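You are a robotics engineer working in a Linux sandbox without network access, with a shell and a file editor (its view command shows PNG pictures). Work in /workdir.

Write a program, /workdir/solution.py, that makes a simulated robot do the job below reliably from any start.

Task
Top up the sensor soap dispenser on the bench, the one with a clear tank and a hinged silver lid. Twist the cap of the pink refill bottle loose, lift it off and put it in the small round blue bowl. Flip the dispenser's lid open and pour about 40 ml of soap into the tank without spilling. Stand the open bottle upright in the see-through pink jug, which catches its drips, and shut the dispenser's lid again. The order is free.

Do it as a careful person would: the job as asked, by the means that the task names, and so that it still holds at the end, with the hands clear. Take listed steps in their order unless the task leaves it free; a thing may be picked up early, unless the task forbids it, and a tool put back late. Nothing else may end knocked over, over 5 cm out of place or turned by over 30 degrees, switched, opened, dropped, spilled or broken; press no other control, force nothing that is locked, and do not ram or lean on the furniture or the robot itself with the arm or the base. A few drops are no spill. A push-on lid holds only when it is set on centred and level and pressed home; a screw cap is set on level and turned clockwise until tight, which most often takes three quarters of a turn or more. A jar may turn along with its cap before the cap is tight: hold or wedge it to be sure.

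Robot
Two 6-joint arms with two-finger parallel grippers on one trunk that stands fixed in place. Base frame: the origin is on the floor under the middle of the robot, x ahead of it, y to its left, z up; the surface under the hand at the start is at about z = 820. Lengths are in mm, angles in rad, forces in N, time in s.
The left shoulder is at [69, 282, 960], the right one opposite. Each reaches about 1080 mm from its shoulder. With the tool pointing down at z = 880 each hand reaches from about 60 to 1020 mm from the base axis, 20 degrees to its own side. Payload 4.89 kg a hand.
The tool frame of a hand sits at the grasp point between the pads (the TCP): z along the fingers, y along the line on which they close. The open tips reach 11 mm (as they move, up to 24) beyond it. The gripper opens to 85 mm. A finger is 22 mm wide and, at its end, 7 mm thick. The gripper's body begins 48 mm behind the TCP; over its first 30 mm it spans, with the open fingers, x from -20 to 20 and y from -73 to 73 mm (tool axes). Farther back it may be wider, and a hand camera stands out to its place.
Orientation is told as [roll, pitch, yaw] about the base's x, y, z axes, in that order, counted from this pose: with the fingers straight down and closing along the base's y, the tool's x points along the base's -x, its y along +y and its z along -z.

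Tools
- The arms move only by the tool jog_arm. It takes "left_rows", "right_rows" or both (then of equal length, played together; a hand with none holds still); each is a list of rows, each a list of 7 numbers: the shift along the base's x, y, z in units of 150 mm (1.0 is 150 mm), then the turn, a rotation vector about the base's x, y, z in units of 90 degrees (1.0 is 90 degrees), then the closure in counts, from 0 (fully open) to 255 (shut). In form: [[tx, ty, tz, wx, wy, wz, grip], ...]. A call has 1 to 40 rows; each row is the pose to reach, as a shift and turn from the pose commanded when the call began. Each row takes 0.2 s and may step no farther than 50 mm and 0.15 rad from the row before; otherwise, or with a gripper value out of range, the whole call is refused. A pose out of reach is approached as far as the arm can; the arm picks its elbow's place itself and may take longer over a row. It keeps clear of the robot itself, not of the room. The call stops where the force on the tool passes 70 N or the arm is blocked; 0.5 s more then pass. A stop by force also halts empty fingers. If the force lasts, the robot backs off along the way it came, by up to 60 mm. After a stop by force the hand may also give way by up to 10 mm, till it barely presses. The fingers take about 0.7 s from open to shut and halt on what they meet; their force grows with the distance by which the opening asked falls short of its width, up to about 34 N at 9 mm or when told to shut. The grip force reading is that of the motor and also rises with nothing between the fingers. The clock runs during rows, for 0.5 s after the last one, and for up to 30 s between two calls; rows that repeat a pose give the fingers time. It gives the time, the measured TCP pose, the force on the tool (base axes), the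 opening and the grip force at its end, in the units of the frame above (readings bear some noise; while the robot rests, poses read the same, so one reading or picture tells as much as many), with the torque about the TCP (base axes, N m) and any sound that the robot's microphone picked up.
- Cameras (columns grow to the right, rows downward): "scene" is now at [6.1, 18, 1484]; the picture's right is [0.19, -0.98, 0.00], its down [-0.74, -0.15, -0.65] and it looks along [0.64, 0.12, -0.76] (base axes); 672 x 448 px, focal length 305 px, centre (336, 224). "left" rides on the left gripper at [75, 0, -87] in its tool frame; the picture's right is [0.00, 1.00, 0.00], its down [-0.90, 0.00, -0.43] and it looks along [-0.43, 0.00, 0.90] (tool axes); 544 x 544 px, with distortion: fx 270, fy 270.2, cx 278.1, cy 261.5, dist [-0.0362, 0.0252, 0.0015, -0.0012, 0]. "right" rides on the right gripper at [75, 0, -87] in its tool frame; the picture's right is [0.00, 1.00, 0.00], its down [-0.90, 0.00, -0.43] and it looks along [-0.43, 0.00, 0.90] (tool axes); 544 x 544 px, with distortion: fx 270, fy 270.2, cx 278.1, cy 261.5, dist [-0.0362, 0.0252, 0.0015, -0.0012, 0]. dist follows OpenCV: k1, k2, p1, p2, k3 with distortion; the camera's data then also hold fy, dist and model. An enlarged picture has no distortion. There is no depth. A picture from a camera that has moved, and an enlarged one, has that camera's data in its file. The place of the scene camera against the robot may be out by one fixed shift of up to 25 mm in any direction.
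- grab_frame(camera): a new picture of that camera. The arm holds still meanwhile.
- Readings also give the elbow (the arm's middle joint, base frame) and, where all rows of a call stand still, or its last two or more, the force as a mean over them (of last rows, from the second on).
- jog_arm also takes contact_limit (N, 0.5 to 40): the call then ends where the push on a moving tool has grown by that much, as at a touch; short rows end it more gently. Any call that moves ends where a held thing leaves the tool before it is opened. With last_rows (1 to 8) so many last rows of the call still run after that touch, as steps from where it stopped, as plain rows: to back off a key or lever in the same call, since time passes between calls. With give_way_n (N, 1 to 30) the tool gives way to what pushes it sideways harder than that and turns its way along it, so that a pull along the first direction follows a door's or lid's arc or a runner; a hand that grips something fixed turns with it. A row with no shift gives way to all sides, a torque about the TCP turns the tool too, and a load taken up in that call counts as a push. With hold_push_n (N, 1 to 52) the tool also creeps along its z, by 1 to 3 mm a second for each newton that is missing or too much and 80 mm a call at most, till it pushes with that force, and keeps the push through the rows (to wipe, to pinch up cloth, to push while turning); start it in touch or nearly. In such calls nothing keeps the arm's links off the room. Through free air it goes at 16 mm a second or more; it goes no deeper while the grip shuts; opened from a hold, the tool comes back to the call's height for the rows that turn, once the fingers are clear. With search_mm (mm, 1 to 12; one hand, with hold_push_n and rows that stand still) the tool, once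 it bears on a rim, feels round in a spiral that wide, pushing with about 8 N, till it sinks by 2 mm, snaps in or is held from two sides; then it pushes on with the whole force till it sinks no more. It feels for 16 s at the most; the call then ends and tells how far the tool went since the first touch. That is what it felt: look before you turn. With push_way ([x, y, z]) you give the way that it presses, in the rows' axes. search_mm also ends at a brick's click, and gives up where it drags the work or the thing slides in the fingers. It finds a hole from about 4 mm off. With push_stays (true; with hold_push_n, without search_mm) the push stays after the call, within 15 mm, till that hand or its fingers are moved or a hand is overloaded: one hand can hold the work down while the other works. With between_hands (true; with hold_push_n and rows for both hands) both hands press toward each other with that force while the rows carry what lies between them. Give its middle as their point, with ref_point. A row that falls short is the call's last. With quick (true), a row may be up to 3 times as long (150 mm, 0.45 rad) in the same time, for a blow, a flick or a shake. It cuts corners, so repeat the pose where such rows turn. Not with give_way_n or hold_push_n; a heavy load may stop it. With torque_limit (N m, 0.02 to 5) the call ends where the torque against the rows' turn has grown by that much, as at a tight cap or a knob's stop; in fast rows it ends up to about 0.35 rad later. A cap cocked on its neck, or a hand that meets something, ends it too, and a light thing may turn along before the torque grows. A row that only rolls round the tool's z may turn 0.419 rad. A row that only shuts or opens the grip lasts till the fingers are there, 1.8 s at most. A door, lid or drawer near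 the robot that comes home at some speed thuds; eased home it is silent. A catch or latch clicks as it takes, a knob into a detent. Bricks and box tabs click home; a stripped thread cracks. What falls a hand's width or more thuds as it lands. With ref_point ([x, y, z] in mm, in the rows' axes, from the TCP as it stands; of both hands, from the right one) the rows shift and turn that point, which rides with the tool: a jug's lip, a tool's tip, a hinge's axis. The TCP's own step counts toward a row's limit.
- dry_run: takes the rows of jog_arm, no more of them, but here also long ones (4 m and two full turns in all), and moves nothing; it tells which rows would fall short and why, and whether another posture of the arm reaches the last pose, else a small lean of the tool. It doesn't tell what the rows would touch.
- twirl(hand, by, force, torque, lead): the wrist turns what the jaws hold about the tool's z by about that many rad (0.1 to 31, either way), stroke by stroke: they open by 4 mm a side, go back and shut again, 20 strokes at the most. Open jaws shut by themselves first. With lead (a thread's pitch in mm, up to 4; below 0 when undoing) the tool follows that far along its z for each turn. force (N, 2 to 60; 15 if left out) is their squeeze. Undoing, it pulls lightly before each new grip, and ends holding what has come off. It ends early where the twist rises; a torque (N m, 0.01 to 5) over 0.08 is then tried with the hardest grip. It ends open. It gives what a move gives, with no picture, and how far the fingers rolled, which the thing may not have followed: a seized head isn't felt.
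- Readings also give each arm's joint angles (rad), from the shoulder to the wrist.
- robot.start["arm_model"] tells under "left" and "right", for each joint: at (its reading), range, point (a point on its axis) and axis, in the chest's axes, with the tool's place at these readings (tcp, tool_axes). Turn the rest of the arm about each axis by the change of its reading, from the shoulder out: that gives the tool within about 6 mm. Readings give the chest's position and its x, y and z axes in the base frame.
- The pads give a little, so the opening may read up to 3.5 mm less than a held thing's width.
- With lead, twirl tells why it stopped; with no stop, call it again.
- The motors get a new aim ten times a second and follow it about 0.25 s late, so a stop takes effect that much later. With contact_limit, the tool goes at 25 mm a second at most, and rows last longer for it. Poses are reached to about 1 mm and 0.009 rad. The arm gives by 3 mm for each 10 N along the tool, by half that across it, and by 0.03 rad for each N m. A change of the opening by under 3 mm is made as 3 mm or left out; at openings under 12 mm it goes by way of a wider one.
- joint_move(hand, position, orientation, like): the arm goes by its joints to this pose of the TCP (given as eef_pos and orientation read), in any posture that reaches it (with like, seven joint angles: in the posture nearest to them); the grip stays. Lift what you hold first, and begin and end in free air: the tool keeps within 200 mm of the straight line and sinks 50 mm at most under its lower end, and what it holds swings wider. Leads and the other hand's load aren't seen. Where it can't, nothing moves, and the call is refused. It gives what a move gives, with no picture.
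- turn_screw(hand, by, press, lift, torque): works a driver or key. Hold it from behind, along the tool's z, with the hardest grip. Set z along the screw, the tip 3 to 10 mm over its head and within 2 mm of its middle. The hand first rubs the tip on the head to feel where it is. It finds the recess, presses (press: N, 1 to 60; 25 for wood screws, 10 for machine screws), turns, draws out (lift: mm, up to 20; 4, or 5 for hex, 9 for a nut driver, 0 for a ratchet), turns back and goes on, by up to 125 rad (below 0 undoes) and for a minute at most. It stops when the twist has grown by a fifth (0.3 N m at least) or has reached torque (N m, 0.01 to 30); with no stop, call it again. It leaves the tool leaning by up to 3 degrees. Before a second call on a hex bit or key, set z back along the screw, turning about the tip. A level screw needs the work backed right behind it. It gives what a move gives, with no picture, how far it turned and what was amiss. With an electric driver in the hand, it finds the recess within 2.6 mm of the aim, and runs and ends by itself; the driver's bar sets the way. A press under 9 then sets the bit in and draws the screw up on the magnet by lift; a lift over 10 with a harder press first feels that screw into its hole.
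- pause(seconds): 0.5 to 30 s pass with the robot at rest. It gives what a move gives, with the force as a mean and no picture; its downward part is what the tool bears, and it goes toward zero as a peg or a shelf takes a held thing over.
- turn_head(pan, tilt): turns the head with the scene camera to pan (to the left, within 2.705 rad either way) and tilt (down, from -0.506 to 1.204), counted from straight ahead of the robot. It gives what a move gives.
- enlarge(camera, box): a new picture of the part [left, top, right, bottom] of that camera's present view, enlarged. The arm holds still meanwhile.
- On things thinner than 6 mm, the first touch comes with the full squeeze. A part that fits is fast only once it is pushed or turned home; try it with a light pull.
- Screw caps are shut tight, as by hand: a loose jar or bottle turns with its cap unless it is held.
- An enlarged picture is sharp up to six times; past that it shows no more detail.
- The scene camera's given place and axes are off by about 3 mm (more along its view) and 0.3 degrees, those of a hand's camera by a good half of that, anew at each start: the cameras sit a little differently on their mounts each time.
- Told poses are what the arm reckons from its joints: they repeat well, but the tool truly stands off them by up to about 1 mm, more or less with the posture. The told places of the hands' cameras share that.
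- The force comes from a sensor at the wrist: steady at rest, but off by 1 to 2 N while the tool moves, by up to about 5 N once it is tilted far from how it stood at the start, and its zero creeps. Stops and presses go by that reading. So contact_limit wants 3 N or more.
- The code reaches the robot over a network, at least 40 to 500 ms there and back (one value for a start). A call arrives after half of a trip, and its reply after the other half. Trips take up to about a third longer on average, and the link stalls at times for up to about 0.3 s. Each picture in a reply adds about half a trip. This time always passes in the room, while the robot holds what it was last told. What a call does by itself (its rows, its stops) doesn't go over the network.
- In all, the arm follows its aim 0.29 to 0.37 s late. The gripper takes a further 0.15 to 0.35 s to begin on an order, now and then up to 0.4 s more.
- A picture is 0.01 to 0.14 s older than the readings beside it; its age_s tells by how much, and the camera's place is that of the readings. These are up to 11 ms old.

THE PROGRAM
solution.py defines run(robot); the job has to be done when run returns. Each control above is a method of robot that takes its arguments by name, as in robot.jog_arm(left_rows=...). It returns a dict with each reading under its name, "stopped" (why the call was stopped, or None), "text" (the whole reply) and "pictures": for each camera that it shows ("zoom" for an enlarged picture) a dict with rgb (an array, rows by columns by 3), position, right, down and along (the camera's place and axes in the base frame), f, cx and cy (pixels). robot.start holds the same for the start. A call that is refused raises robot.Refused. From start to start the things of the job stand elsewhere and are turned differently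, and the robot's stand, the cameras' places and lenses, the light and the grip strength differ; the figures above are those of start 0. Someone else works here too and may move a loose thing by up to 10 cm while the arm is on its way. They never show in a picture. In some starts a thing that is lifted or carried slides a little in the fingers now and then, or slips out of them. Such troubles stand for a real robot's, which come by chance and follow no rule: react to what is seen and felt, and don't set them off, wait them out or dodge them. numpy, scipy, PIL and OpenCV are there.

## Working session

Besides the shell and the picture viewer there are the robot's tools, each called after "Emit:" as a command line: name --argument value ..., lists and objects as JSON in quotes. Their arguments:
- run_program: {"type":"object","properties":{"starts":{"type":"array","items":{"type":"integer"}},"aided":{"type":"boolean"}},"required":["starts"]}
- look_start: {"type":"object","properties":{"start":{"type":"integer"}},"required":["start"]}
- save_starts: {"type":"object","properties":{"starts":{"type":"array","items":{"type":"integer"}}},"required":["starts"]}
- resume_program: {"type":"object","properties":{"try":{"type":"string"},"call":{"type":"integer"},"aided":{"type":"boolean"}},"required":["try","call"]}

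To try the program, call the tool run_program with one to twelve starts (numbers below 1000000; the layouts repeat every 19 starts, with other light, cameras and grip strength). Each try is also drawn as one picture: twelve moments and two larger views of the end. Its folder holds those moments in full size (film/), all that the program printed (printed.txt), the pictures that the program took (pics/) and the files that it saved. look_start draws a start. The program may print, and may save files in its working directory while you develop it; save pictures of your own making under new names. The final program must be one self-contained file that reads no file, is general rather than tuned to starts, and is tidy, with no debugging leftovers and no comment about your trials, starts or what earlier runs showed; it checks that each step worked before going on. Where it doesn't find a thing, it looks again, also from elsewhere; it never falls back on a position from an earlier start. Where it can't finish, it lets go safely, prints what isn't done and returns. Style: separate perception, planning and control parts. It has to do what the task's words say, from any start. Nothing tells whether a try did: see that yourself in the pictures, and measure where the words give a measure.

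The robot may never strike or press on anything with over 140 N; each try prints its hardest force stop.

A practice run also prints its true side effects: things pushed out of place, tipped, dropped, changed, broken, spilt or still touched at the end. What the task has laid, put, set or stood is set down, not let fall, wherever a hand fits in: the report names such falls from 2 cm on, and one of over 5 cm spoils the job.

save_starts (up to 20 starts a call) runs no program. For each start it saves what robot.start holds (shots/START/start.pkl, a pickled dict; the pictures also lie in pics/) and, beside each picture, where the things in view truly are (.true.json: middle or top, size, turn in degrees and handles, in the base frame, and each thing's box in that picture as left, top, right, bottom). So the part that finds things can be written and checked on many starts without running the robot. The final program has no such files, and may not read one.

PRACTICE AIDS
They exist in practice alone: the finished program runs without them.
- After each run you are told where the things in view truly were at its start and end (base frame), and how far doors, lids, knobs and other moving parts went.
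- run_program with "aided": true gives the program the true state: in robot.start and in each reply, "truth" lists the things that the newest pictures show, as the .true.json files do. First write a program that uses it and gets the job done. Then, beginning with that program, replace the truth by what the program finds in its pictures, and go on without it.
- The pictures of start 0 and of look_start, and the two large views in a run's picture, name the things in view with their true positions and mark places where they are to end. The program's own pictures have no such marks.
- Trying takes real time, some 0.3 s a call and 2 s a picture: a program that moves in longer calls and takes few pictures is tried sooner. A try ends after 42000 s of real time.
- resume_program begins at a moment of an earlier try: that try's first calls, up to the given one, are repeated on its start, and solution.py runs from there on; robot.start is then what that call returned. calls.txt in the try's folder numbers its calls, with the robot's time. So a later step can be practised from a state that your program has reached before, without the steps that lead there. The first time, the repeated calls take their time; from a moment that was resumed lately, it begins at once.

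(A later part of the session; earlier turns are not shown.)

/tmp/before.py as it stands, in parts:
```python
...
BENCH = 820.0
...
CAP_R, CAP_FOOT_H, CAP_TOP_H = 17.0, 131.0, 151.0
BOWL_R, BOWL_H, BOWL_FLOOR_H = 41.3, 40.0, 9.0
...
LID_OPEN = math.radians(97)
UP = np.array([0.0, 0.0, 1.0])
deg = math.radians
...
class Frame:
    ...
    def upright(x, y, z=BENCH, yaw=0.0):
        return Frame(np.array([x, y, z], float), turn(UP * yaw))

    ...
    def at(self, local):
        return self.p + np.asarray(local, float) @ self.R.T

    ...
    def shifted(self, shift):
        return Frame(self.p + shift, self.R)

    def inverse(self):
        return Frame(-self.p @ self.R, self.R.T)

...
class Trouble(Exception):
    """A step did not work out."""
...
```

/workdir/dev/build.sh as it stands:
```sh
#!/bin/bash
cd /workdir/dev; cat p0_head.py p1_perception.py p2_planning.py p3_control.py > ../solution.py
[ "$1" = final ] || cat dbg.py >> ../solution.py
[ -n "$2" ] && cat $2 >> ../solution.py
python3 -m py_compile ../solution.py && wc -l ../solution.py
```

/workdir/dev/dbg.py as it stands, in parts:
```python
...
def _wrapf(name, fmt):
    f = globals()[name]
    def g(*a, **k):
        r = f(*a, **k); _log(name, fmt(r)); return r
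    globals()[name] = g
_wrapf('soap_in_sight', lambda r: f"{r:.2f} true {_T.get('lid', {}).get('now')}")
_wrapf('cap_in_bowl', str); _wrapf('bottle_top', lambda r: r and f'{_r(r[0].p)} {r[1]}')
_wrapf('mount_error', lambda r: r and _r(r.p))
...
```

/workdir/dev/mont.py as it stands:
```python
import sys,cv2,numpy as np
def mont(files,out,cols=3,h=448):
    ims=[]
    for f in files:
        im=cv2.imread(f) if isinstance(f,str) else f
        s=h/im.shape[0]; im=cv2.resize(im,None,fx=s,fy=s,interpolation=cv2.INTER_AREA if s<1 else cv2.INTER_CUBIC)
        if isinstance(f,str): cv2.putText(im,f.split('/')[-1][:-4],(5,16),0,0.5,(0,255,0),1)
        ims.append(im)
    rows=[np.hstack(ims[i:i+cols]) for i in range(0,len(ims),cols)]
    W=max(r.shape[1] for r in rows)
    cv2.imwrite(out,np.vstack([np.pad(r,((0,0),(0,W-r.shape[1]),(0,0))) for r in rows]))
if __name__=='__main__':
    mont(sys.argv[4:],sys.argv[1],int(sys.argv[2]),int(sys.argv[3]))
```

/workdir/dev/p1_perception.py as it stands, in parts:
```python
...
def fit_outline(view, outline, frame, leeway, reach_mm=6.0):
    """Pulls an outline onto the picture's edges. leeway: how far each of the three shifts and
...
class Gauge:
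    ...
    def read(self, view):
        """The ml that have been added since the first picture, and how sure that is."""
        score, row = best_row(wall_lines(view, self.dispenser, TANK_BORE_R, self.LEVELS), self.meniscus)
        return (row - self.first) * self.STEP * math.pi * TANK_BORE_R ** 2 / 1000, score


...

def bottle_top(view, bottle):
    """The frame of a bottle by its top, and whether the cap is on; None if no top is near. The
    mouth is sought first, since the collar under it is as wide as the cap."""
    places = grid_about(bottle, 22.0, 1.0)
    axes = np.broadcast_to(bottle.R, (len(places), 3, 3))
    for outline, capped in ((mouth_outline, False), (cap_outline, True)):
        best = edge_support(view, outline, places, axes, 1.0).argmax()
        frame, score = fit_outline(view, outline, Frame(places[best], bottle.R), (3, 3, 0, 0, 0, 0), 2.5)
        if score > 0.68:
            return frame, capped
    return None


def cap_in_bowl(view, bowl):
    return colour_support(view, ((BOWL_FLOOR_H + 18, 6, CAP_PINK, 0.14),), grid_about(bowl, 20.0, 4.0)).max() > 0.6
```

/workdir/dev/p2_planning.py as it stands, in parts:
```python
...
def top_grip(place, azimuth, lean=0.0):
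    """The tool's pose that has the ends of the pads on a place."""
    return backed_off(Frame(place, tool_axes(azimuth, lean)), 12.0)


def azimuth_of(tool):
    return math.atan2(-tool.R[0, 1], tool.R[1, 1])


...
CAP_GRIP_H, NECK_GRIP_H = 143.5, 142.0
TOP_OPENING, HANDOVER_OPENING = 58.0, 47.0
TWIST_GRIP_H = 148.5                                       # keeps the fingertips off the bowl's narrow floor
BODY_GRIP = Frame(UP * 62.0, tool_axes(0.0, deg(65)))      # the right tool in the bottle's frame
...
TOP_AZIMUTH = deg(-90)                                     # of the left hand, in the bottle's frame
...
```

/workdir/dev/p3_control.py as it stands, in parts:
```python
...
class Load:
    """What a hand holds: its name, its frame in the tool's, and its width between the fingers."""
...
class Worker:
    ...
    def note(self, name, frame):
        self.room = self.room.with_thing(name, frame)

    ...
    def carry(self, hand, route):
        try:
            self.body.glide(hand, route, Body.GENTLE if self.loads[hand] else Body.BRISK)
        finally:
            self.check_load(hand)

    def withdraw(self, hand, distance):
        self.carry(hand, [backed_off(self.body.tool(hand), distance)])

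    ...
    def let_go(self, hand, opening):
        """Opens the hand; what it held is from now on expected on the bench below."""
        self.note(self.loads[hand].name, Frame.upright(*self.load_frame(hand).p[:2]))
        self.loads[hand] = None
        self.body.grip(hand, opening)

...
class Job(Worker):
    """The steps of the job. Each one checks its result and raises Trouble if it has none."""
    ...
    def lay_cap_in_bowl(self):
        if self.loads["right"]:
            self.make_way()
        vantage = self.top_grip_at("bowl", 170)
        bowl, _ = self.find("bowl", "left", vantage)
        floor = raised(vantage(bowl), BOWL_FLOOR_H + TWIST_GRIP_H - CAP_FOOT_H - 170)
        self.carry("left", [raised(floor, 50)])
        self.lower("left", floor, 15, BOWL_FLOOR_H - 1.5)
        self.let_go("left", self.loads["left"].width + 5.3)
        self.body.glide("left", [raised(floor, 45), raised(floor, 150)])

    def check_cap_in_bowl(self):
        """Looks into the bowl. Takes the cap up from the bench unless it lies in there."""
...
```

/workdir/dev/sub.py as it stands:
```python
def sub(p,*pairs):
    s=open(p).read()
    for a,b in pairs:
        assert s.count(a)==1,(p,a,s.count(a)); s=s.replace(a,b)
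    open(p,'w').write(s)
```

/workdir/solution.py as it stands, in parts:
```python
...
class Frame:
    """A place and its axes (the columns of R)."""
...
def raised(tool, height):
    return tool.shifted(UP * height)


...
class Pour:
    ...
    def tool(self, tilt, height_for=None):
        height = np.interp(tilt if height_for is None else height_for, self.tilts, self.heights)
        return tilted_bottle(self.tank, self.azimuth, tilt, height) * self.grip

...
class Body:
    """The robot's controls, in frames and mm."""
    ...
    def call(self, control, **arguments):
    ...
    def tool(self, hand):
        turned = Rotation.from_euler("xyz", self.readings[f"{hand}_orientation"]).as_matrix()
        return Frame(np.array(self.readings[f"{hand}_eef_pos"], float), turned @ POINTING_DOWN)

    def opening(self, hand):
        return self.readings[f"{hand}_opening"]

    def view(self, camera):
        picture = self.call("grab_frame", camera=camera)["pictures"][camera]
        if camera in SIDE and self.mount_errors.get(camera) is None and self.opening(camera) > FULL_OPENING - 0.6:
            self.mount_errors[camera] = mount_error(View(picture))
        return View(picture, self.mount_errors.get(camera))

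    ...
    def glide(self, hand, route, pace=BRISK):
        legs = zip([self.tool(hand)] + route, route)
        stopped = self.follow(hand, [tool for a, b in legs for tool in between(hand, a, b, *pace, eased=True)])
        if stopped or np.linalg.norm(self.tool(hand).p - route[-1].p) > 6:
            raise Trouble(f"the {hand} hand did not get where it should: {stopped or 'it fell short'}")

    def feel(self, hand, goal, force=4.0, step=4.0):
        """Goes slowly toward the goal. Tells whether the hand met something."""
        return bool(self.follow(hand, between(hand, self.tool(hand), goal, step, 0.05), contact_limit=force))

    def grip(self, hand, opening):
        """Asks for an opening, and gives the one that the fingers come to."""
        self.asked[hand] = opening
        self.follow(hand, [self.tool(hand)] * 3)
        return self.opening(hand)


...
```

View /workdir/runs/024_start105/film.png

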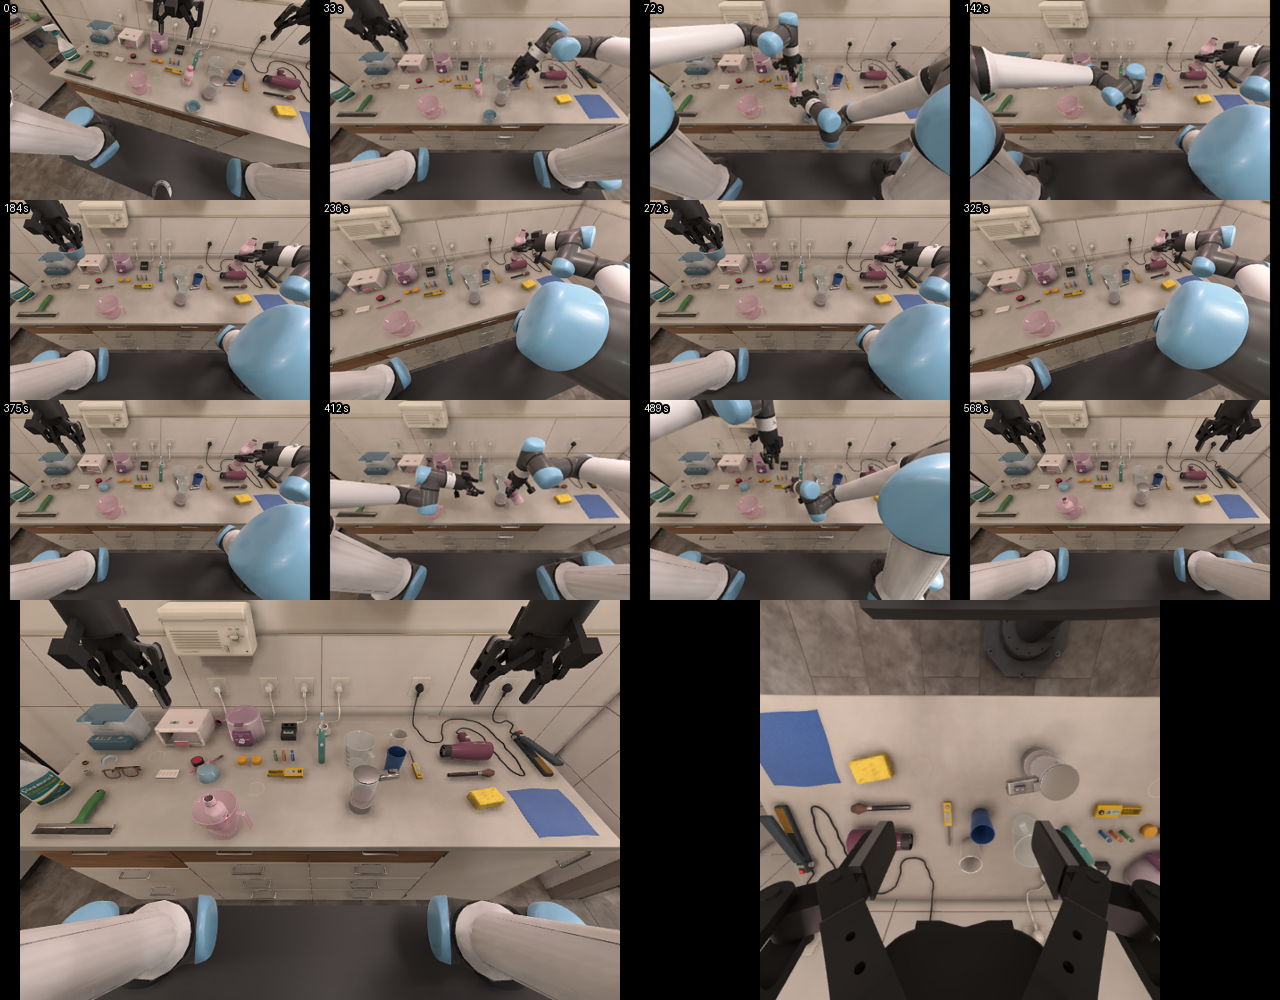

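```bash
cd /workdir; tail -8 /tmp/bash_jobs.1000/affd44c344d8/stdout | cut -c1-300; cat runs/024_start105/printed.txt; ls runs/024_start105/pics | grep png | tr '\n' ' '; awk '{printf "%s:%s:%s ", $1,$2,substr($4,1,4)}' runs/024_start105/calls.txt | cut -c1-2500
```

```text
104 [0.31, 0.38, 0.45, 0.52, 0.55]
106 [0.28, 0.31, 0.4, 0.46, 0.49]
109 [0.31, 0.34, 0.44, 0.51, 0.57]
['../runs/023_start100/film/00_0s.png', '../runs/023_start100/film/01_12s.png', '../runs/023_start100/film/02_37s.png', '../runs/023_start100/film/03_55s.png', '../runs/023_start100/film/04_74s.png', '../runs/023_start100/film/05_119s.png', '../runs/023_start100/film/06_150s.png', '../runs/023_start
12 24 bottle->[496 180] [] ["gap -0 left ['pass_to_right', 'travel']"] [] 
2 29 bowl->[570  53] [] ["gap -3 right ['pass_to_left', 'travel']", "gap 8 right ['pass_to_left', 'travel']", "slack -0.11 right ['pass_to_left', 'travel']", "slack -0.13 right ['pass_to_left']"] [] 
12 30 jug->[464 243] [] ["gap 1 left ['pass_to_right', 'travel']"] [] 
722 trials; motion s, cpu s [233.   3.] [258.   4.]
check_cap_in_bowl: the bowl is not to be found
check_cap_in_bowl: the bowl is not to be found
check_cap_in_bowl: the bowl is not to be found
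check_cap_in_bowl: the cap is not to be found
Not done: the cap is not in the bowl.
000_left.png 000_right.png 000_scene.png 005_scene.png 006_left.png 007_right.png 010_right.png 029_right.png 035_left.png 044_right.png 050_right.png 052_right.png 054_left.png 068_left.png 077_left.png 080_scene.png 081_left.png 083_left.png 087_scene.png 088_left.png 090_left.png 093_scene.png 094_left.png 096_left.png 099_scene.png 100_left.png 102_left.png 105_scene.png 106_left.png 108_left.png 111_scene.png 112_left.png 114_left.png 117_scene.png 118_left.png 121_left.png 124_scene.png 125_left.png 127_left.png 130_scene.png 131_left.png 133_left.png 136_scene.png 137_left.png 139_left.png 142_scene.png 143_left.png 145_left.png 148_scene.png 149_left.png 151_left.png 154_scene.png 155_left.png 157_left.png 160_scene.png 161_left.png 164_left.png 167_scene.png 168_left.png 170_left.png 173_scene.png 174_left.png 176_left.png 179_scene.png 180_left.png 182_left.png 185_scene.png 186_left.png 188_left.png 191_scene.png 192_left.png 194_left.png 197_scene.png 198_left.png 200_left.png 203_scene.png 204_left.png 207_left.png 210_scene.png 211_left.png 213_left.png 216_left.png 219_scene.png 220_left.png 223_scene.png 224_left.png 227_scene.png 228_left.png 230_left.png 233_scene.png 234_left.png 237_scene.png 238_left.png 241_scene.png 242_left.png 244_left.png 247_scene.png 248_left.png 250_right.png 252_left.png 253_zoom.png 255_right.png 256_zoom.png 258_right.png 259_zoom.png 261_right.png 262_zoom.png 265_right.png 266_zoom.png 268_right.png 269_zoom.png 271_right.png 272_zoom.png 274_right.png 275_zoom.png 277_right.png 278_zoom.png 280_right.png 281_zoom.png 283_right.png 284_zoom.png 286_right.png 287_zoom.png 289_right.png 290_zoom.png 292_right.png 293_zoom.png 295_right.png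 296_zoom.png 299_right.png 300_zoom.png 302_right.png 303_zoom.png 305_right.png 306_zoom.png 308_right.png 309_zoom.png 311_right.png 312_zoom.png 314_right.png 315_zoom.png 317_right.png 318_zoom.png 320_right.png 321_zoom.png 323_right.png 324_zoom.png 326_right.png 327_zoom.png 329_right.png 330_zoom.png 332_right.png 333_zoom.png 340_right.png 345_left.png 355_left.png 362_left.png 366_right.png 372_right.png 1:2.5:jog_ 2:4.0:jog_ 3:5.2:turn 4:5.3:grab 5:5.4:grab 6:5.6:grab 7:13.6:jog_ 8:13.6:grab 9:15.6:jog_ 10:17.6:jog_ 11:20.1:jog_ 12:23.8:jog_ 13:25.5:jog_ 14:26.6:jog_ 15:30.5:jog_ 16:32.6:jog_ 17:34.5:jog_ 18:40.6:jog_ 19:42.3:jog_ 20:43.4:jog_ 21:45.7:jog_ 22:45.8:grab 23:51.7:jog_ 24:53.4:jog_ 25:56.9:jog_ 26:57.0:grab 27:58.2:jog_ 28:60.7:jog_ 29:62.6:jog_ 30:63.9:jog_ 31:66.7:jog_ 32:71.8:jog_ 33:71.9:grab 34:73.1:jog_ 35:76.6:jog_ 36:78.5:jog_ 37:80.4:jog_ 38:80.4:grab 39:81.8:jog_ 40:81.8:grab 41:83.0:jog_ 42:83.0:grab 43:84.3:jog_ 44:86.7:jog_ 45:88.4:jog_ 46:112.5:twir 47:113.9:jog_ 48:122.6:jog_ 49:125.1:jog_ 50:133.8:jog_ 51:139.5:jog_ 52:139.5:grab 53:141.6:jog_ 54:146.3:jog_ 55:148.0:jog_ 56:149.9:jog_ 57:151.0:jog_ 58:152.1:jog_ 59:152.1:grab 60:156.2:jog_ 61:157.2:turn 62:157.3:grab 63:157.4:grab 64:161.0:jog_ 65:161.1:grab 66:164.9:jog_ 67:166.2:turn 68:166.3:grab 69:166.4:grab 70:169.9:jog_ 71:169.9:grab 72:173.3:jog_ 73:174.8:turn 74:174.8:grab 75:175.0:grab 76:178.4:jog_ 77:178.5:grab 78:182.7:jog_ 79:184.0:turn 80:184.1:grab 81:184.2:grab 82:187.9:jog_ 83:187.9:grab 84:191.8:jog_ 85:193.0:turn 86:193.1:grab 87:193.2:grab 88:196.7:jog_ 89:196.7:grab 90:200.0:jog_ 91:201.4:turn 92:201.5:grab 93:201.6:grab 94:205.1:jog_ 95:205.2:grab 96:209.4:jog_ 97:210.7:turn 98:210.7:grab 99:210.8:grab 100:212.1:jog_ 101:215.6:jog_ 102:215.7:grab 103:219.3:jog_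 104:220.3:turn 105:220.4:grab 106:220.5:grab 107:223.6:jog_ 108:223.7:grab 109:226.3:jog_ 110:227.6:turn 111:227.6:grab 112:227.7:grab 113:231.2:jog_ 114:231.3:grab 115:234.5:jog_ 116:236.0:turn 117:236.0:grab 118:236.1:grab 119:239.7:jog_ 120:239.7:grab 121:244.0:jog_ 122:245.3:turn 123:245.3:grab 124:245.5:grab 125:249.1:jog_ 126:249.2:grab 127:253.0:jog_ 128:254.3:turn 129:254.4:grab 130:254.5:grab 131:258.0:jog_ 132:258.0:grab 133:261.3:jog_ 134:262.7:turn 135:262.8:grab 136:262.9:grab 137:266.3:jog_ 138:266.4:grab 139:270.6:jog_ 140:271.9:turn 141:271.9:grab 142:272.1:grab 143:273.3:jog_ 144:277.0:jog_ 145:277.0:grab 146:280.6:jog_ 147:281.7:turn 148:281.8:grab 149:281.9:grab 150:285.4:jog_ 151:285.4:grab 152:289.1:jog_ 153:290.3:turn 154:290.4:grab 155:290.5:grab 156:293.8:jog_ 157:293.9:grab 158:297.1:jog_ 159:298.6:turn 160:298.6:grab 161:298.7:grab 162:302.0:jog_ 163:302.1:grab 164:306.3:jog_ 165:307.6:turn 166:307.7:grab 167:307.8:grab 168:311.4:jog_ 169:311.5:grab 170:315.3:jog_ 171:316.6:turn 172:316.7:grab 173:316.8:grab 174:320.2:jog_ 175:320.3:grab 176:323.6:jog_ 177:325.0:turn 178:
```

```bash
cd /workdir; R=runs/024_start105; python3 dev/mont.py v/a.png 4 420 $R/pics/068_left.png $R/pics/077_left.png $R/pics/081_left.png $R/pics/216_left.png runs/023_start105/pics/068_left.png runs/023_start105/pics/077_left.png $R/pics/366_right.png $R/pics/372_right.png; sed -n 50,60p $R/calls.txt; sed -n 50,60p runs/023_start105/calls.txt; tail -12 $R/calls.txt; ls $R/film
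```

```text
50 133.8 s jog_arm
51 139.5 s jog_arm
52 139.5 s grab_frame
53 141.6 s jog_arm
54 146.3 s jog_arm
55 148.0 s jog_arm
56 149.9 s jog_arm
57 151.0 s jog_arm
58 152.1 s jog_arm
59 152.1 s grab_frame
60 156.2 s jog_arm
50 133.2 s jog_arm
51 138.9 s jog_arm
52 139.0 s grab_frame
53 141.0 s jog_arm
54 145.7 s jog_arm
55 147.4 s jog_arm
56 149.3 s jog_arm
57 150.4 s jog_arm
58 151.5 s jog_arm
59 151.5 s grab_frame
60 152.8 s jog_arm
337 537.0 s jog_arm
338 537.1 s grab_frame
339 539.2 s jog_arm
340 544.7 s jog_arm
341 544.8 s grab_frame
342 547.3 s jog_arm
343 555.4 s jog_arm
344 560.1 s jog_arm
345 561.2 s jog_arm
346 562.5 s jog_arm
347 562.5 s grab_frame
348 568.4 s jog_arm
00_0s.png
01_33s.png
02_72s.png
03_142s.png
04_184s.png
05_236s.png
06_272s.png
07_325s.png
08_375s.png
09_412s.png
10_489s.png
11_568s.png
```

View /workdir/v/a.png

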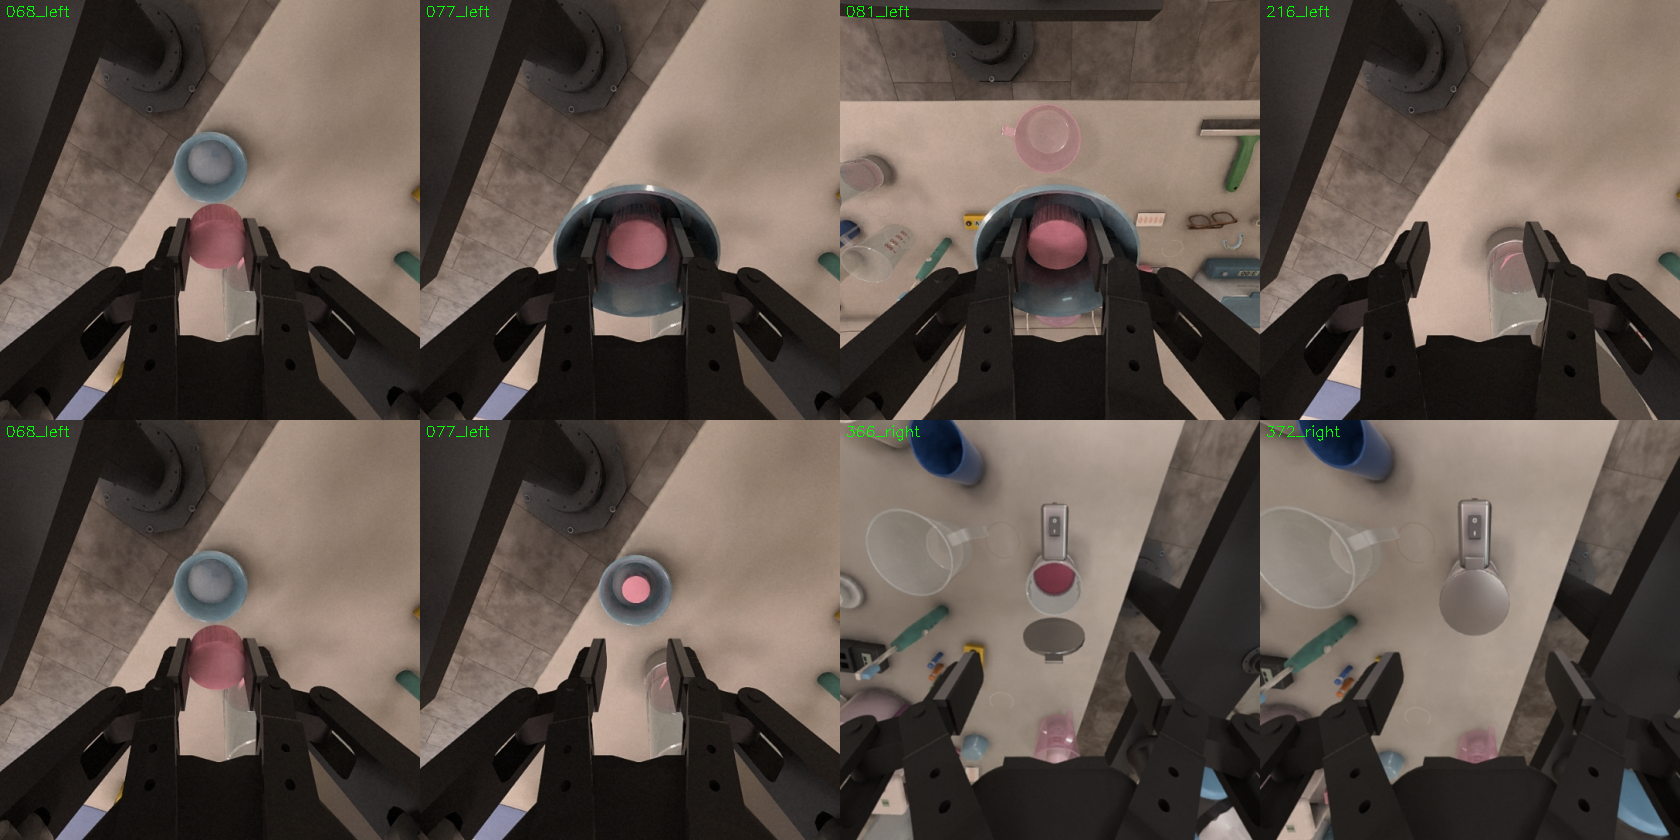

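```bash
cd /workdir; for r in runs/022_start*; do echo $r; awk '/== lay_cap_in_bowl/{f=1} /== check_cap/{f=0} f' $r/log.txt | grep -E "feel|grip|MOVED|pinpoint" | cut -c1-170; grep -m1 -E "grip left 0 -> 3" $r/log.txt | cut -c1-100;  grep -E "grip left 0 ->" $r/log.txt | sed -n 2p | cut -c1-100; done
```

```text
runs/022_start40
[51 t155] pinpoint bowl score 0.97 [530.9, 48.0] err [0.9, 0.0]
[53 t162] feel left met True at [531.0, 48.2, 858.4] short 7.4
[54 t164] grip left 39 -> 38.5 F [-0.1, 0.2, 0.1]
[29 t72] grip left 0 -> 33.5 F [0.2, 1.6, 1.1]
[45 t105] grip left 0 -> 33.5 F [-0.1, -0.2, 0.7]
runs/022_start45
[51 t144] pinpoint bowl score 0.97 [377.4, -91.3] err [-0.6, -0.3]
[53 t150] feel left met True at [377.6, -92.0, 859.8] short 8.8
[54 t152] grip left 39 -> 38.8 F [0.4, -0.1, 0.3]
[29 t67] grip left 0 -> 33.5 F [0.7, 0.6, 0.4]
[45 t94] grip left 0 -> 33.5 F [2.9, -0.3, 0.6]
runs/022_start46
[51 t132] pinpoint bowl score 0.96 [504.6, 28.1] err [0.6, 1.1]
[53 t139] feel left met True at [505.0, 27.5, 859.5] short 8.5
[54 t140] grip left 39 -> 39.0 F [0.1, 0.0, 0.4]
[29 t57] grip left 0 -> 33.3 F [0.3, -0.1, 0.6]
[45 t84] grip left 0 -> 33.3 F [-0.6, 0.1, 0.7]
runs/022_start49
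[51 t134] pinpoint bowl score 0.96 [438.8, 116.6] err [-0.2, 0.6]
[53 t141] feel left met True at [438.6, 117.0, 859.8] short 8.8
[54 t143] grip left 38 -> 38.4 F [0.3, -0.1, 0.4]
[29 t58] grip left 0 -> 33.2 F [0.3, 0.2, 0.8]
[45 t87] grip left 0 -> 33.2 F [0.4, -0.4, 0.5]
runs/022_start50
[51 t128] pinpoint bowl score 0.95 [568.5, 96.9] err [1.5, -0.1]
[53 t134] feel left met True at [568.6, 96.9, 860.1] short 9.1
[54 t136] grip left 38 -> 38.2 F [0.0, -0.2, -0.3]
[29 t55] grip left 0 -> 33.5 F [0.2, 0.1, 0.1]
[45 t81] grip left 0 -> 33.1 F [-0.2, 0.1, 0.2]
runs/022_start51
[51 t156] pinpoint bowl score 0.94 [508.0, 84.0] err [-1.0, 4.0]
[53 t164] feel left met True at [508.9, 84.0, 860.6] short 9.6
[54 t166] grip left 39 -> 38.5 F [-0.2, 0.6, 0.1]
[29 t73] grip left 0 -> 33.1 F [-0.3, 0.0, 0.2]
[45 t108] grip left 0 -> 33.5 F [-0.6, -0.2, 2.5]
runs/022_start52
[51 t146] pinpoint bowl score 0.96 [370.0, 49.5] err [-0.0, 1.5]
[53 t154] feel left met True at [370.3, 49.2, 858.5] short 7.5
[54 t156] grip left 38 -> 38.1 F [-0.4, -0.4, 0.3]
[29 t67] grip left 0 -> 33.2 F [-0.4, -0.5, 0.2]
[45 t98] grip left 0 -> 33.2 F [-0.4, -0.1, 0.4]
runs/022_start55
[60 t159] pinpoint bowl score 0.97 [368.9, 167.0] err [-1.1, 1.0]
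[62 t166] feel left met True at [369.3, 166.9, 857.8] short 6.8
[63 t168] grip left 38 -> 38.4 F [-0.6, -0.2, -0.1]
[29 t64] grip left 0 -> 33.5 F [-0.3, -0.2, 0.5]
[37 t76] grip left 0 -> 33.2 F [0.0, -0.2, 0.3]
```

```bash
cd /workdir; cp solution.py dev/final_v2.py; cat > dev/x3.py <<'E'

def run(robot):
    b = Body(robot); T = b.tool('left'); print('start', T.p, b.opening('left'))
    top = Frame(np.array([T.p[0], T.p[1], 890.0]), T.R)
    b.asked['left'] = 39
    for o in (54, 50, 46, 42, 38, 44, 48):
        b.glide('left', [top]); w = b.grip('left', o)
        met = b.feel('left', raised(top, -42), 3.0, 0.8)
        r = b.call('pause', seconds=0.5)
        print(o, w, 'met', met, b.tool('left').p, b.opening('left'), r['left_contact_force'])
    b.grip('left', 38); b.glide('left', [raised(top, 100)]); b.view('left')
E
dev/build.sh final x3.py
```

```text
1531 ../solution.py
```

Emit:
resume_program --try "023_start105" --call 56

```text
start 105: the program ran to its end; ended at 225 s after 32 calls; force stops 0; side effects: soap refill is still touched; picture: runs/025_start105/film.png
truly, at the start (base frame, mm): soap refill bottle middle [562.0, 21.0, 894.0], turned -117.0 degrees; soap bowl middle [368.0, -55.0, 840.0], turned -17.0 degrees; sensor soap dispenser lid middle [493.0, -139.0, 975.0], turned to -0.0 degrees (shut 0.0, open 100.0); sensor soap dispenser middle [499.0, -169.0, 895.0], turned 11.0 degrees; pink mug top [403.0, 316.0, 824.0], turned -102.0 degrees; sensor soap dispenser switch middle [509.0, -216.0, 973.0], turned to -0.0 degrees (shut 0.0, open 24.0); soap refill bottle cap middle [562.0, 21.0, 961.0], turned -117.0 degrees; tumbler middle [670.0, -280.0, 868.0], turned -90.0 degrees; measuring jug middle [684.0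, -149.0, 883.0], turned -150.0 degrees; bath thermometer button middle [631.0, -380.0, 834.0], slid to -0.0 (shut 0.0, open 2.0); water mug middle [399.0, 298.0, 877.0], turned -102.0 degrees; bath thermometer middle [701.0, -380.0, 826.0], turned 0.0 degrees
truly, at the end (base frame, mm): soap refill bottle middle [521.0, -400.0, 1179.0], turned -139.0 degrees; soap bowl middle [369.0, -54.0, 840.0], turned -18.0 degrees; sensor soap dispenser lid middle [484.0, -89.0, 1013.0], turned to 96.7 degrees (shut 0.0, open 100.0); sensor soap dispenser middle [499.0, -168.0, 895.0], turned 10.0 degrees; pink mug top [403.0, 316.0, 824.0], turned -102.0 degrees; soap refill bottle cap middle [369.0, -53.0, 839.0], turned 47.0 degrees; sensor soap dispenser switch middle [507.0, -215.0, 973.0], turned to -0.0 degrees (shut 0.0, open 24.0); battery tester test button middle [645.0, 86.0, 839.0], slid to -0.0 (shut 0.0, open 2.0); electric toothbrush button middle [705.0, 0.0, 920.0], slid to -0.0 (shut 0.0, open 2.0); measuring jug middle [684.0, -149.0, 883.0], turned -150.0 degrees; tumbler middle [670.0, -280.0, 868.0], turned -90.0 degrees; battery tester middle [645.0, 143.0, 829.0], turned -90.0 degrees; electric toothbrush middle [720.0, 0.0, 931.0], turned -90.0 degrees; bath thermometer middle [701.0, -380.0, 826.0], turned 0.0 degrees; sponge middle [510.0, -580.0, 838.0]; water mug middle [399.0, 298.0, 877.0], turned -102.0 degrees
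truly, parts that move: sensor soap dispenser lid turns from 0 (shut) to 100 (open) degrees: -0 at the start, -0 to 96.8 on the way, 96.7 at the end; sensor soap dispenser switch turns from 0 (shut) to 24 (open) degrees: -0 at the start, -0 to -0 on the way, -0 at the end; bath thermometer button slides from 0 (shut) to 2 (open) mm: -0 at the start, -0 to -0 on the way, -0 at the end; electric toothbrush button slides from 0 (shut) to 2 (open) mm: -0 at the start, -0 to -0 on the way, -0 at the end; battery tester test button slides from 0 (shut) to 2 (open) mm: -0 at the start, -0 to -0 on the way, -0 at the end; make-up drawer slides from 0 (shut) to 495 (open) mm: 0 at the start, 0 to 0 on the way, 0 at the end; battery tester minus spring slides from 0 (shut) to 3 (open) mm: -0 at the start, -0 to -0 on the way, -0 at the end
start [ 368.7  -54.2 1008.9] 38.0
54 54.0 met True [368.6 -54.3 875.8] 54.0 [-0.2, -0.1, 0.6]
50 50.0 met True [369.3 -53.9 876. ] 50.0 [-0.7, 0.6, 0.5]
46 46.0 met True [368.8 -54.6 871.2] 45.5 [0.1, 0.9, 0.0]
42 42.0 met True [368.5 -54.5 863.3] 41.5 [-0.4, 0.2, 0.0]
38 38.0 met True [368.7 -54.3 856. ] 37.5 [0.0, 0.3, 0.5]
44 44.0 met True [368.6 -54.5 867.5] 43.5 [-0.6, 0.7, 0.3]
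48 48.0 met True [368.5 -54.4 873.8] 48.0 [-0.4, 0.4, 0.2]
```

```bash
cd /workdir/dev; python3 - <<'E'
from sub import sub
sub('p1_perception.py',
('''def cap_in_bowl(view, bowl):
''','''def bowl_lifted(view, bowl, height):
    """Whether the bowl's rim shows that much above its place, rather than in it."""
    down, up = (fit_outline(view, bowl_outline, frame, (4, 4, 2, 0, 0, 0), 4.0)[1]
                for frame in (bowl, bowl.shifted(UP * height)))
    return up > down


def cap_in_bowl(view, bowl):
'''))
sub('p2_planning.py',
('''TOP_OPENING, HANDOVER_OPENING = 58.0, 47.0
''','''TOP_OPENING, HANDOVER_OPENING, BOWL_OPENING = 58.0, 47.0, 37.2
'''))
sub('p3_control.py',
('''        self.let_go("left", self.loads["left"].width + 5.3)
        self.body.glide("left", [raised(floor, 45), raised(floor, 150)])
''','''        self.leave_cap(bowl, raised(floor, max(0.0, self.body.tool("left").p[2] - floor.p[2])))
        self.body.glide("left", [raised(floor, 45), raised(floor, 150)])

    def leave_cap(self, bowl, touching):
        """Fingers that open too deep in the bowl wedge in its wall, so they rise a little first.
        If the bowl comes up with them, it is put back and they take the cap again."""
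        cap, lift = self.loads["left"], 16.0
        release = raised(touching, 4.0 * (1 + self.failures[self.lay_cap_in_bowl]))
        self.carry("left", [release])
        self.let_go("left", BOWL_OPENING)
        self.body.glide("left", [raised(release, lift)])
        if bowl_lifted(self.body.view("left"), bowl, lift):
            self.body.feel("left", release)
            self.body.grip("left", 0.0)
            self.loads["left"] = cap
            self.withdraw("left", 50)
            raise Trouble("the bowl sticks to the fingers")
'''))
sub('dbg.py',("_wrapf('cap_in_bowl', str);","_wrapf('cap_in_bowl', str); _wrapf('bowl_lifted', str);"))
sub('mock.py',("def bottle_top(","def bowl_lifted(*a): return False\ndef bottle_top("))
E
cat > x4.py <<'E'

def run(robot):
    global BOWL_OPENING
    job = Job(robot); b = job.body; _B[0] = b; T = b.tool('left'); print('start', T.p, b.opening('left'))
    b.asked = {'left': 0.0, 'right': 0.0}
    job.note('bowl', Frame.upright(368.5, -54.5)); job.note('dispenser', Frame.upright(493, -139, BENCH, deg(100))); job.note('jug', Frame.upright(403, 316)); job.note('bottle', Frame.upright(562, 21))
    job.room = replace(job.room, lid=LID_OPEN); job.capped = False
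    grip = top_grip(UP * TWIST_GRIP_H, TOP_AZIMUTH)
    job.loads = {'left': Load('cap', grip.inverse() * Frame.upright(0, 0, CAP_FOOT_H), b.opening('left')), 'right': Load('bottle', BODY_GRIP.inverse(), 56)}
    for o, k in ((41.5, 0), (44, 1), (40, 0), (39, 0), (37.2, 0)):
        BOWL_OPENING = o; job.failures[job.lay_cap_in_bowl] = k
        try: job.lay_cap_in_bowl(); print(o, k, 'laid')
        except Trouble as e: print(o, k, e); continue
        job.check_cap_in_bowl(); print('in bowl', job.cap_laid)
        if o == 37.2: break
        tool = top_grip(job.room.things['bowl'].at(UP * (BOWL_FLOOR_H + 17.5)), azimuth_of(b.tool('left')))
        b.grip('left', 38); b.glide('left', [raised(tool, 30)]); b.feel('left', raised(tool, 1), 3.0, 2.0); w = b.grip('left', 0)
        job.loads['left'] = Load('cap', grip.inverse() * Frame.upright(0, 0, CAP_FOOT_H), w); job.withdraw('left', 60)
E
cd ..; dev/build.sh dev x4.py
```

```text
1649 ../solution.py
```

Emit:
resume_program --try "024_start105" --call 52

```text
start 105: the program ran to its end; ended at 267 s after 85 calls; force stops 0; side effects: soap refill is still touched; picture: runs/026_start105/film.png
truly, at the start (base frame, mm): soap refill bottle middle [562.0, 21.0, 894.0], turned -117.0 degrees; soap bowl middle [368.0, -55.0, 840.0], turned -17.0 degrees; sensor soap dispenser lid middle [493.0, -139.0, 975.0], turned to -0.0 degrees (shut 0.0, open 100.0); sensor soap dispenser middle [499.0, -169.0, 895.0], turned 11.0 degrees; pink mug top [403.0, 316.0, 824.0], turned -102.0 degrees; sensor soap dispenser switch middle [509.0, -216.0, 973.0], turned to -0.0 degrees (shut 0.0, open 24.0); soap refill bottle cap middle [562.0, 21.0, 961.0], turned -117.0 degrees; tumbler middle [670.0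, -280.0, 868.0], turned -90.0 degrees; measuring jug middle [684.0, -149.0, 883.0], turned -150.0 degrees; bath thermometer button middle [631.0, -380.0, 834.0], slid to -0.0 (shut 0.0, open 2.0); water mug middle [399.0, 298.0, 877.0], turned -102.0 degrees; bath thermometer middle [701.0, -380.0, 826.0], turned 0.0 degrees
truly, at the end (base frame, mm): soap refill bottle middle [517.0, -401.0, 1173.0], turned -135.0 degrees; soap bowl middle [372.0, -45.0, 840.0], turned -23.0 degrees; sensor soap dispenser lid middle [484.0, -88.0, 1013.0], turned to 96.7 degrees (shut 0.0, open 100.0); sensor soap dispenser middle [498.0, -167.0, 895.0], turned 10.0 degrees; soap refill bottle cap middle [369.0, -38.0, 839.0], turned 46.0 degrees; sensor soap dispenser switch middle [506.0, -214.0, 973.0], turned to -0.0 degrees (shut 0.0, open 24.0); battery tester test button middle [645.0, 86.0, 839.0], slid to -0.0 (shut 0.0, open 2.0); electric toothbrush button middle [705.0, 0.0, 920.0], slid to -0.0 (shut 0.0, open 2.0); tumbler middle [670.0, -280.0, 868.0], turned -90.0 degrees; measuring jug middle [684.0, -149.0, 883.0], turned -150.0 degrees; battery tester middle [645.0, 143.0, 829.0], turned -90.0 degrees; electric toothbrush middle [720.0, 0.0, 931.0], turned -90.0 degrees; bath thermometer middle [701.0, -380.0, 826.0], turned 0.0 degrees; sponge middle [510.0, -580.0, 838.0]; water mug middle [399.0, 298.0, 877.0], turned -102.0 degrees; powder brush middle [635.0, -579.0, 837.0], turned -90.0 degrees
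truly, parts that move: sensor soap dispenser lid turns from 0 (shut) to 100 (open) degrees: -0 at the start, -0 to 97.2 on the way, 96.7 at the end; sensor soap dispenser switch turns from 0 (shut) to 24 (open) degrees: -0 at the start, -0 to -0 on the way, -0 at the end; bath thermometer button slides from 0 (shut) to 2 (open) mm: -0 at the start, -0 to -0 on the way, -0 at the end; electric toothbrush button slides from 0 (shut) to 2 (open) mm: -0 at the start, -0 to -0 on the way, -0 at the end; battery tester test button slides from 0 (shut) to 2 (open) mm: -0 at the start, -0 to -0 on the way, -0 at the end; make-up drawer slides from 0 (shut) to 495 (open) mm: 0 at the start, 0 to 0 on the way, 0 at the end; battery tester minus spring slides from 0 (shut) to 3 (open) mm: -0 at the start, -0 to -0 on the way, -0 at the end
start [ 375.   -54.9 1002.3] 33.2
41.5 0 laid
in bowl True
44 1 laid
in bowl True
40 0 laid
in bowl True
39 0 laid
in bowl True
37.2 0 laid
in bowl True
```

```bash
cd /workdir; ls runs | tail -4; grep -E "feel|grip|bowl_lifted|pinpoint|TROUBLE|SOUND|fit" runs/026_start105/log.txt | cut -c1-150; ls runs/026_start105/pics | grep png | tr '\n' ' '; grep -n "leave_cap" -A16 dev/p3_control.py | sed -n 1,24p
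```

```text
024_start102
024_start105
025_start105
026_start105
[3 t142] pinpoint bowl score 0.95 [367.9, -52.3] 
[5 t148] feel left met True at [368.4, -52.6, 855.0] short 4.0
[7 t151] grip left 42 -> 41.5 F [0.0, 0.4, -0.3]
[9 t152] bowl_lifted False
[13 t157] pinpoint bowl score 0.90 [368.1, -49.9] 
[14 t158] grip left 38 -> 38.0 F [0.1, -0.1, 0.4]
[16 t163] feel left met False at [368.3, -49.6, 859.9] short 0.5
[17 t165] grip left 0 -> 32.8 F [0.2, 0.8, -0.1]
[21 t169] pinpoint bowl score 0.78 [369.4, -48.6] 
[23 t176] feel left met True at [370.0, -48.7, 860.0] short 9.0
[25 t178] grip left 44 -> 43.5 F [0.4, 0.7, 0.1]
[27 t180] bowl_lifted False
[31 t184] pinpoint bowl score 0.84 [369.6, -46.5] 
[32 t186] grip left 38 -> 38.0 F [-0.4, 0.0, 0.2]
[34 t191] feel left met False at [369.9, -47.3, 859.7] short 0.9
[35 t193] grip left 0 -> 33.2 F [-0.4, 0.8, 0.2]
[39 t197] pinpoint bowl score 0.73 [369.8, -45.9] 
[41 t203] feel left met True at [370.5, -45.8, 859.7] short 8.7
[43 t206] grip left 40 -> 40.0 F [-0.1, 0.7, -0.2]
[45 t207] bowl_lifted False
[49 t212] pinpoint bowl score 0.96 [370.5, -45.2] 
[50 t213] grip left 38 -> 37.2 F [0.1, 0.5, 0.5]
[52 t218] feel left met False at [370.5, -45.7, 859.8] short 0.6
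[53 t220] grip left 0 -> 33.2 F [-0.2, 1.0, 0.5]
[57 t224] pinpoint bowl score 0.73 [370.8, -44.8] 
[59 t231] feel left met True at [371.1, -45.5, 859.9] short 8.9
[61 t234] grip left 39 -> 39.2 F [-0.5, 0.6, -0.4]
[63 t235] bowl_lifted False
[67 t239] pinpoint bowl score 0.91 [371.5, -43.5] 
[68 t241] grip left 38 -> 39.2 F [0.2, 0.6, 0.2]
[70 t246] feel left met False at [370.9, -43.1, 860.4] short 1.2
[71 t248] grip left 0 -> 33.2 F [-0.4, 0.4, 0.7]
[75 t252] pinpoint bowl score 0.74 [372.0, -42.4] 
[77 t258] feel left met True at [372.5, -42.6, 860.3] short 9.3
[79 t261] grip left 37 -> 37.2 F [-0.2, 0.9, -0.2]
[81 t262] bowl_lifted False
[85 t266] pinpoint bowl score 0.96 [372.4, -42.1] 
069_left.png 073_left.png 080_left.png 084_left.png 094_left.png 101_left.png 105_left.png 115_left.png 121_left.png 126_left.png 135_left.png 142_left.png 146_left.png 155_left.png 162_left.png 166_left.png 416:        self.leave_cap(bowl, raised(floor, max(0.0, self.body.tool("left").p[2] - floor.p[2])))
417-        self.body.glide("left", [raised(floor, 45), raised(floor, 150)])
418-
419:    def leave_cap(self, bowl, touching):
420-        """Fingers that open too deep in the bowl wedge in its wall, so they rise a little first.
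421-        If the bowl comes up with them, it is put back and they take the cap again."""
422-        cap, lift = self.loads["left"], 16.0
423-        release = raised(touching, 4.0 * (1 + self.failures[self.lay_cap_in_bowl]))
424-        self.carry("left", [release])
425-        self.let_go("left", BOWL_OPENING)
426-        self.body.glide("left", [raised(release, lift)])
427-        if bowl_lifted(self.body.view("left"), bowl, lift):
428-            self.body.feel("left", release)
429-            self.body.grip("left", 0.0)
430-            self.loads["left"] = cap
431-            self.withdraw("left", 50)
432-            raise Trouble("the bowl sticks to the fingers")
433-
434-    def check_cap_in_bowl(self):
435-        """Looks into the bowl. Takes the cap up from the bench unless it lies in there."""
```

```bash
cd /workdir/dev; python3 - <<'E'
s=open('x4.py').read()
s=s[:s.index("    for o, k in")]+'''    real = job.leave_cap
    for o, deeper in ((39.0, 7.5), (41.0, 6.0), (44.0, 4.0), (37.2, 0.0)):
        BOWL_OPENING = o; job.leave_cap = lambda bowl, t: real(bowl, raised(t, -deeper))
        try: job.lay_cap_in_bowl(); print(o, deeper, 'laid')
        except Trouble as e: print(o, deeper, e, b.opening('left')); continue
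        job.check_cap_in_bowl(); print('in bowl', job.cap_laid)
        if o == 37.2: break
        tool = top_grip(job.room.things['bowl'].at(UP * (BOWL_FLOOR_H + 17.5)), azimuth_of(b.tool('left')))
        b.grip('left', 38); b.glide('left', [raised(tool, 30)]); b.feel('left', raised(tool, -2), 3.0, 2.0); w = b.grip('left', 0)
        job.loads['left'] = Load('cap', grip.inverse() * Frame.upright(0, 0, CAP_FOOT_H), w); job.withdraw('left', 60)
'''
open('x5.py','w').write(s)
E
cd ..; dev/build.sh dev x5.py
```

```text
1650 ../solution.py
```

Emit:
resume_program --try "024_start105" --call 52

```text
start 105: the program ran to its end; ended at 241 s after 67 calls; force stops 0; side effects: soap refill is still touched; picture: runs/027_start105/film.png
truly, at the start (base frame, mm): soap refill bottle middle [562.0, 21.0, 894.0], turned -117.0 degrees; soap bowl middle [368.0, -55.0, 840.0], turned -17.0 degrees; sensor soap dispenser lid middle [493.0, -139.0, 975.0], turned to -0.0 degrees (shut 0.0, open 100.0); sensor soap dispenser middle [499.0, -169.0, 895.0], turned 11.0 degrees; pink mug top [403.0, 316.0, 824.0], turned -102.0 degrees; sensor soap dispenser switch middle [509.0, -216.0, 973.0], turned to -0.0 degrees (shut 0.0, open 24.0); soap refill bottle cap middle [562.0, 21.0, 961.0], turned -117.0 degrees; tumbler middle [670.0, -280.0, 868.0], turned -90.0 degrees; measuring jug middle [684.0, -149.0, 883.0], turned -150.0 degrees; bath thermometer button middle [631.0, -380.0, 834.0], slid to -0.0 (shut 0.0, open 2.0); water mug middle [399.0, 298.0, 877.0], turned -102.0 degrees; bath thermometer middle [701.0, -380.0, 826.0], turned 0.0 degrees
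truly, at the end (base frame, mm): soap refill bottle middle [516.0, -401.0, 1174.0], turned -135.0 degrees; soap bowl middle [372.0, -41.0, 840.0], turned -25.0 degrees; sensor soap dispenser lid middle [484.0, -88.0, 1013.0], turned to 96.7 degrees (shut 0.0, open 100.0); sensor soap dispenser middle [498.0, -167.0, 895.0], turned 10.0 degrees; pink mug top [403.0, 316.0, 824.0], turned -102.0 degrees; soap refill bottle cap middle [370.0, -33.0, 839.0], turned 44.0 degrees; sensor soap dispenser switch middle [506.0, -214.0, 973.0], turned to -0.0 degrees (shut 0.0, open 24.0); battery tester test button middle [645.0, 86.0, 839.0], slid to -0.0 (shut 0.0, open 2.0); electric toothbrush button middle [705.0, 0.0, 920.0], slid to -0.0 (shut 0.0, open 2.0); tumbler middle [670.0, -280.0, 868.0], turned -90.0 degrees; battery tester middle [645.0, 143.0, 829.0], turned -90.0 degrees; measuring jug middle [684.0, -149.0, 883.0], turned -150.0 degrees; electric toothbrush middle [720.0, 0.0, 931.0], turned -90.0 degrees; bath thermometer middle [701.0, -380.0, 826.0], turned 0.0 degrees; water mug middle [399.0, 298.0, 877.0], turned -102.0 degrees; sponge middle [510.0, -580.0, 838.0]
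truly, parts that move: sensor soap dispenser lid turns from 0 (shut) to 100 (open) degrees: -0 at the start, -0 to 96.7 on the way, 96.7 at the end; sensor soap dispenser switch turns from 0 (shut) to 24 (open) degrees: -0 at the start, -0 to -0 on the way, -0 at the end; bath thermometer button slides from 0 (shut) to 2 (open) mm: -0 at the start, -0 to -0 on the way, -0 at the end; electric toothbrush button slides from 0 (shut) to 2 (open) mm: -0 at the start, -0 to -0 on the way, -0 at the end; battery tester test button slides from 0 (shut) to 2 (open) mm: -0 at the start, -0 to -0 on the way, -0 at the end; make-up drawer slides from 0 (shut) to 495 (open) mm: 0 at the start, 0 to 0 on the way, 0 at the end; battery tester minus spring slides from 0 (shut) to 3 (open) mm: -0 at the start, -0 to -0 on the way, -0 at the end
start [ 374.8  -54.8 1002.5] 33.2
39.0 7.5 laid
in bowl True
41.0 6.0 laid
in bowl True
44.0 4.0 laid
in bowl True
37.2 0.0 laid
in bowl True
```

```bash
cd /workdir; grep -E "feel|grip|bowl_lifted|TROUBLE|SOUND|STOP" runs/027_start105/log.txt | cut -c1-150; python3 dev/mont.py v/a.png 4 380 $(ls runs/027_start105/pics/*left.png | head -8)
```

```text
[5 t148] STOP jog_arm stopped in row 19 (left hand): the force on the tool changed by as much as was asked; the commanded pose now l
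[5 t148] feel left met True at [368.4, -52.9, 854.9] short 4.0
[7 t151] grip left 39 -> 38.8 F [-0.1, 0.9, 0.4]
[9 t152] bowl_lifted False
[14 t158] grip left 38 -> 38.8 F [0.1, 0.2, 0.7]
[16 t164] STOP jog_arm stopped in row 16 (left hand): the force on the tool changed by as much as was asked; the commanded pose now l
[16 t164] feel left met True at [369.0, -49.7, 858.3] short 1.9
[17 t166] grip left 0 -> 33.2 F [0.4, 0.4, 0.4]
[23 t177] STOP jog_arm stopped in row 19 (left hand): the force on the tool changed by as much as was asked; the commanded pose now l
[23 t177] feel left met True at [370.4, -47.0, 858.1] short 7.1
[25 t179] grip left 41 -> 40.8 F [-0.4, 0.2, 2.7]
[27 t180] bowl_lifted False
[32 t186] grip left 38 -> 38.0 F [-0.2, 0.1, -0.1]
[34 t192] feel left met False at [370.1, -43.0, 856.5] short 0.2
[35 t194] grip left 0 -> 33.2 F [-0.7, 0.3, 1.0]
[41 t205] STOP jog_arm stopped in row 20 (left hand): the force on the tool changed by as much as was asked; the commanded pose now l
[41 t205] feel left met True at [370.8, -40.7, 856.5] short 5.5
[43 t207] grip left 44 -> 44.0 F [0.0, 0.3, 0.5]
[45 t208] bowl_lifted False
[50 t215] grip left 38 -> 38.0 F [-0.1, 0.2, 0.1]
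[52 t220] feel left met False at [371.0, -39.6, 856.5] short 0.7
[53 t222] grip left 0 -> 33.2 F [-0.4, 0.9, 0.0]
[59 t233] STOP jog_arm stopped in row 20 (left hand): the force on the tool changed by as much as was asked; the commanded pose now l
[59 t233] feel left met True at [372.2, -38.7, 856.4] short 5.5
[61 t236] grip left 37 -> 37.2 F [0.3, 0.2, -0.3]
[63 t237] bowl_lifted False
```

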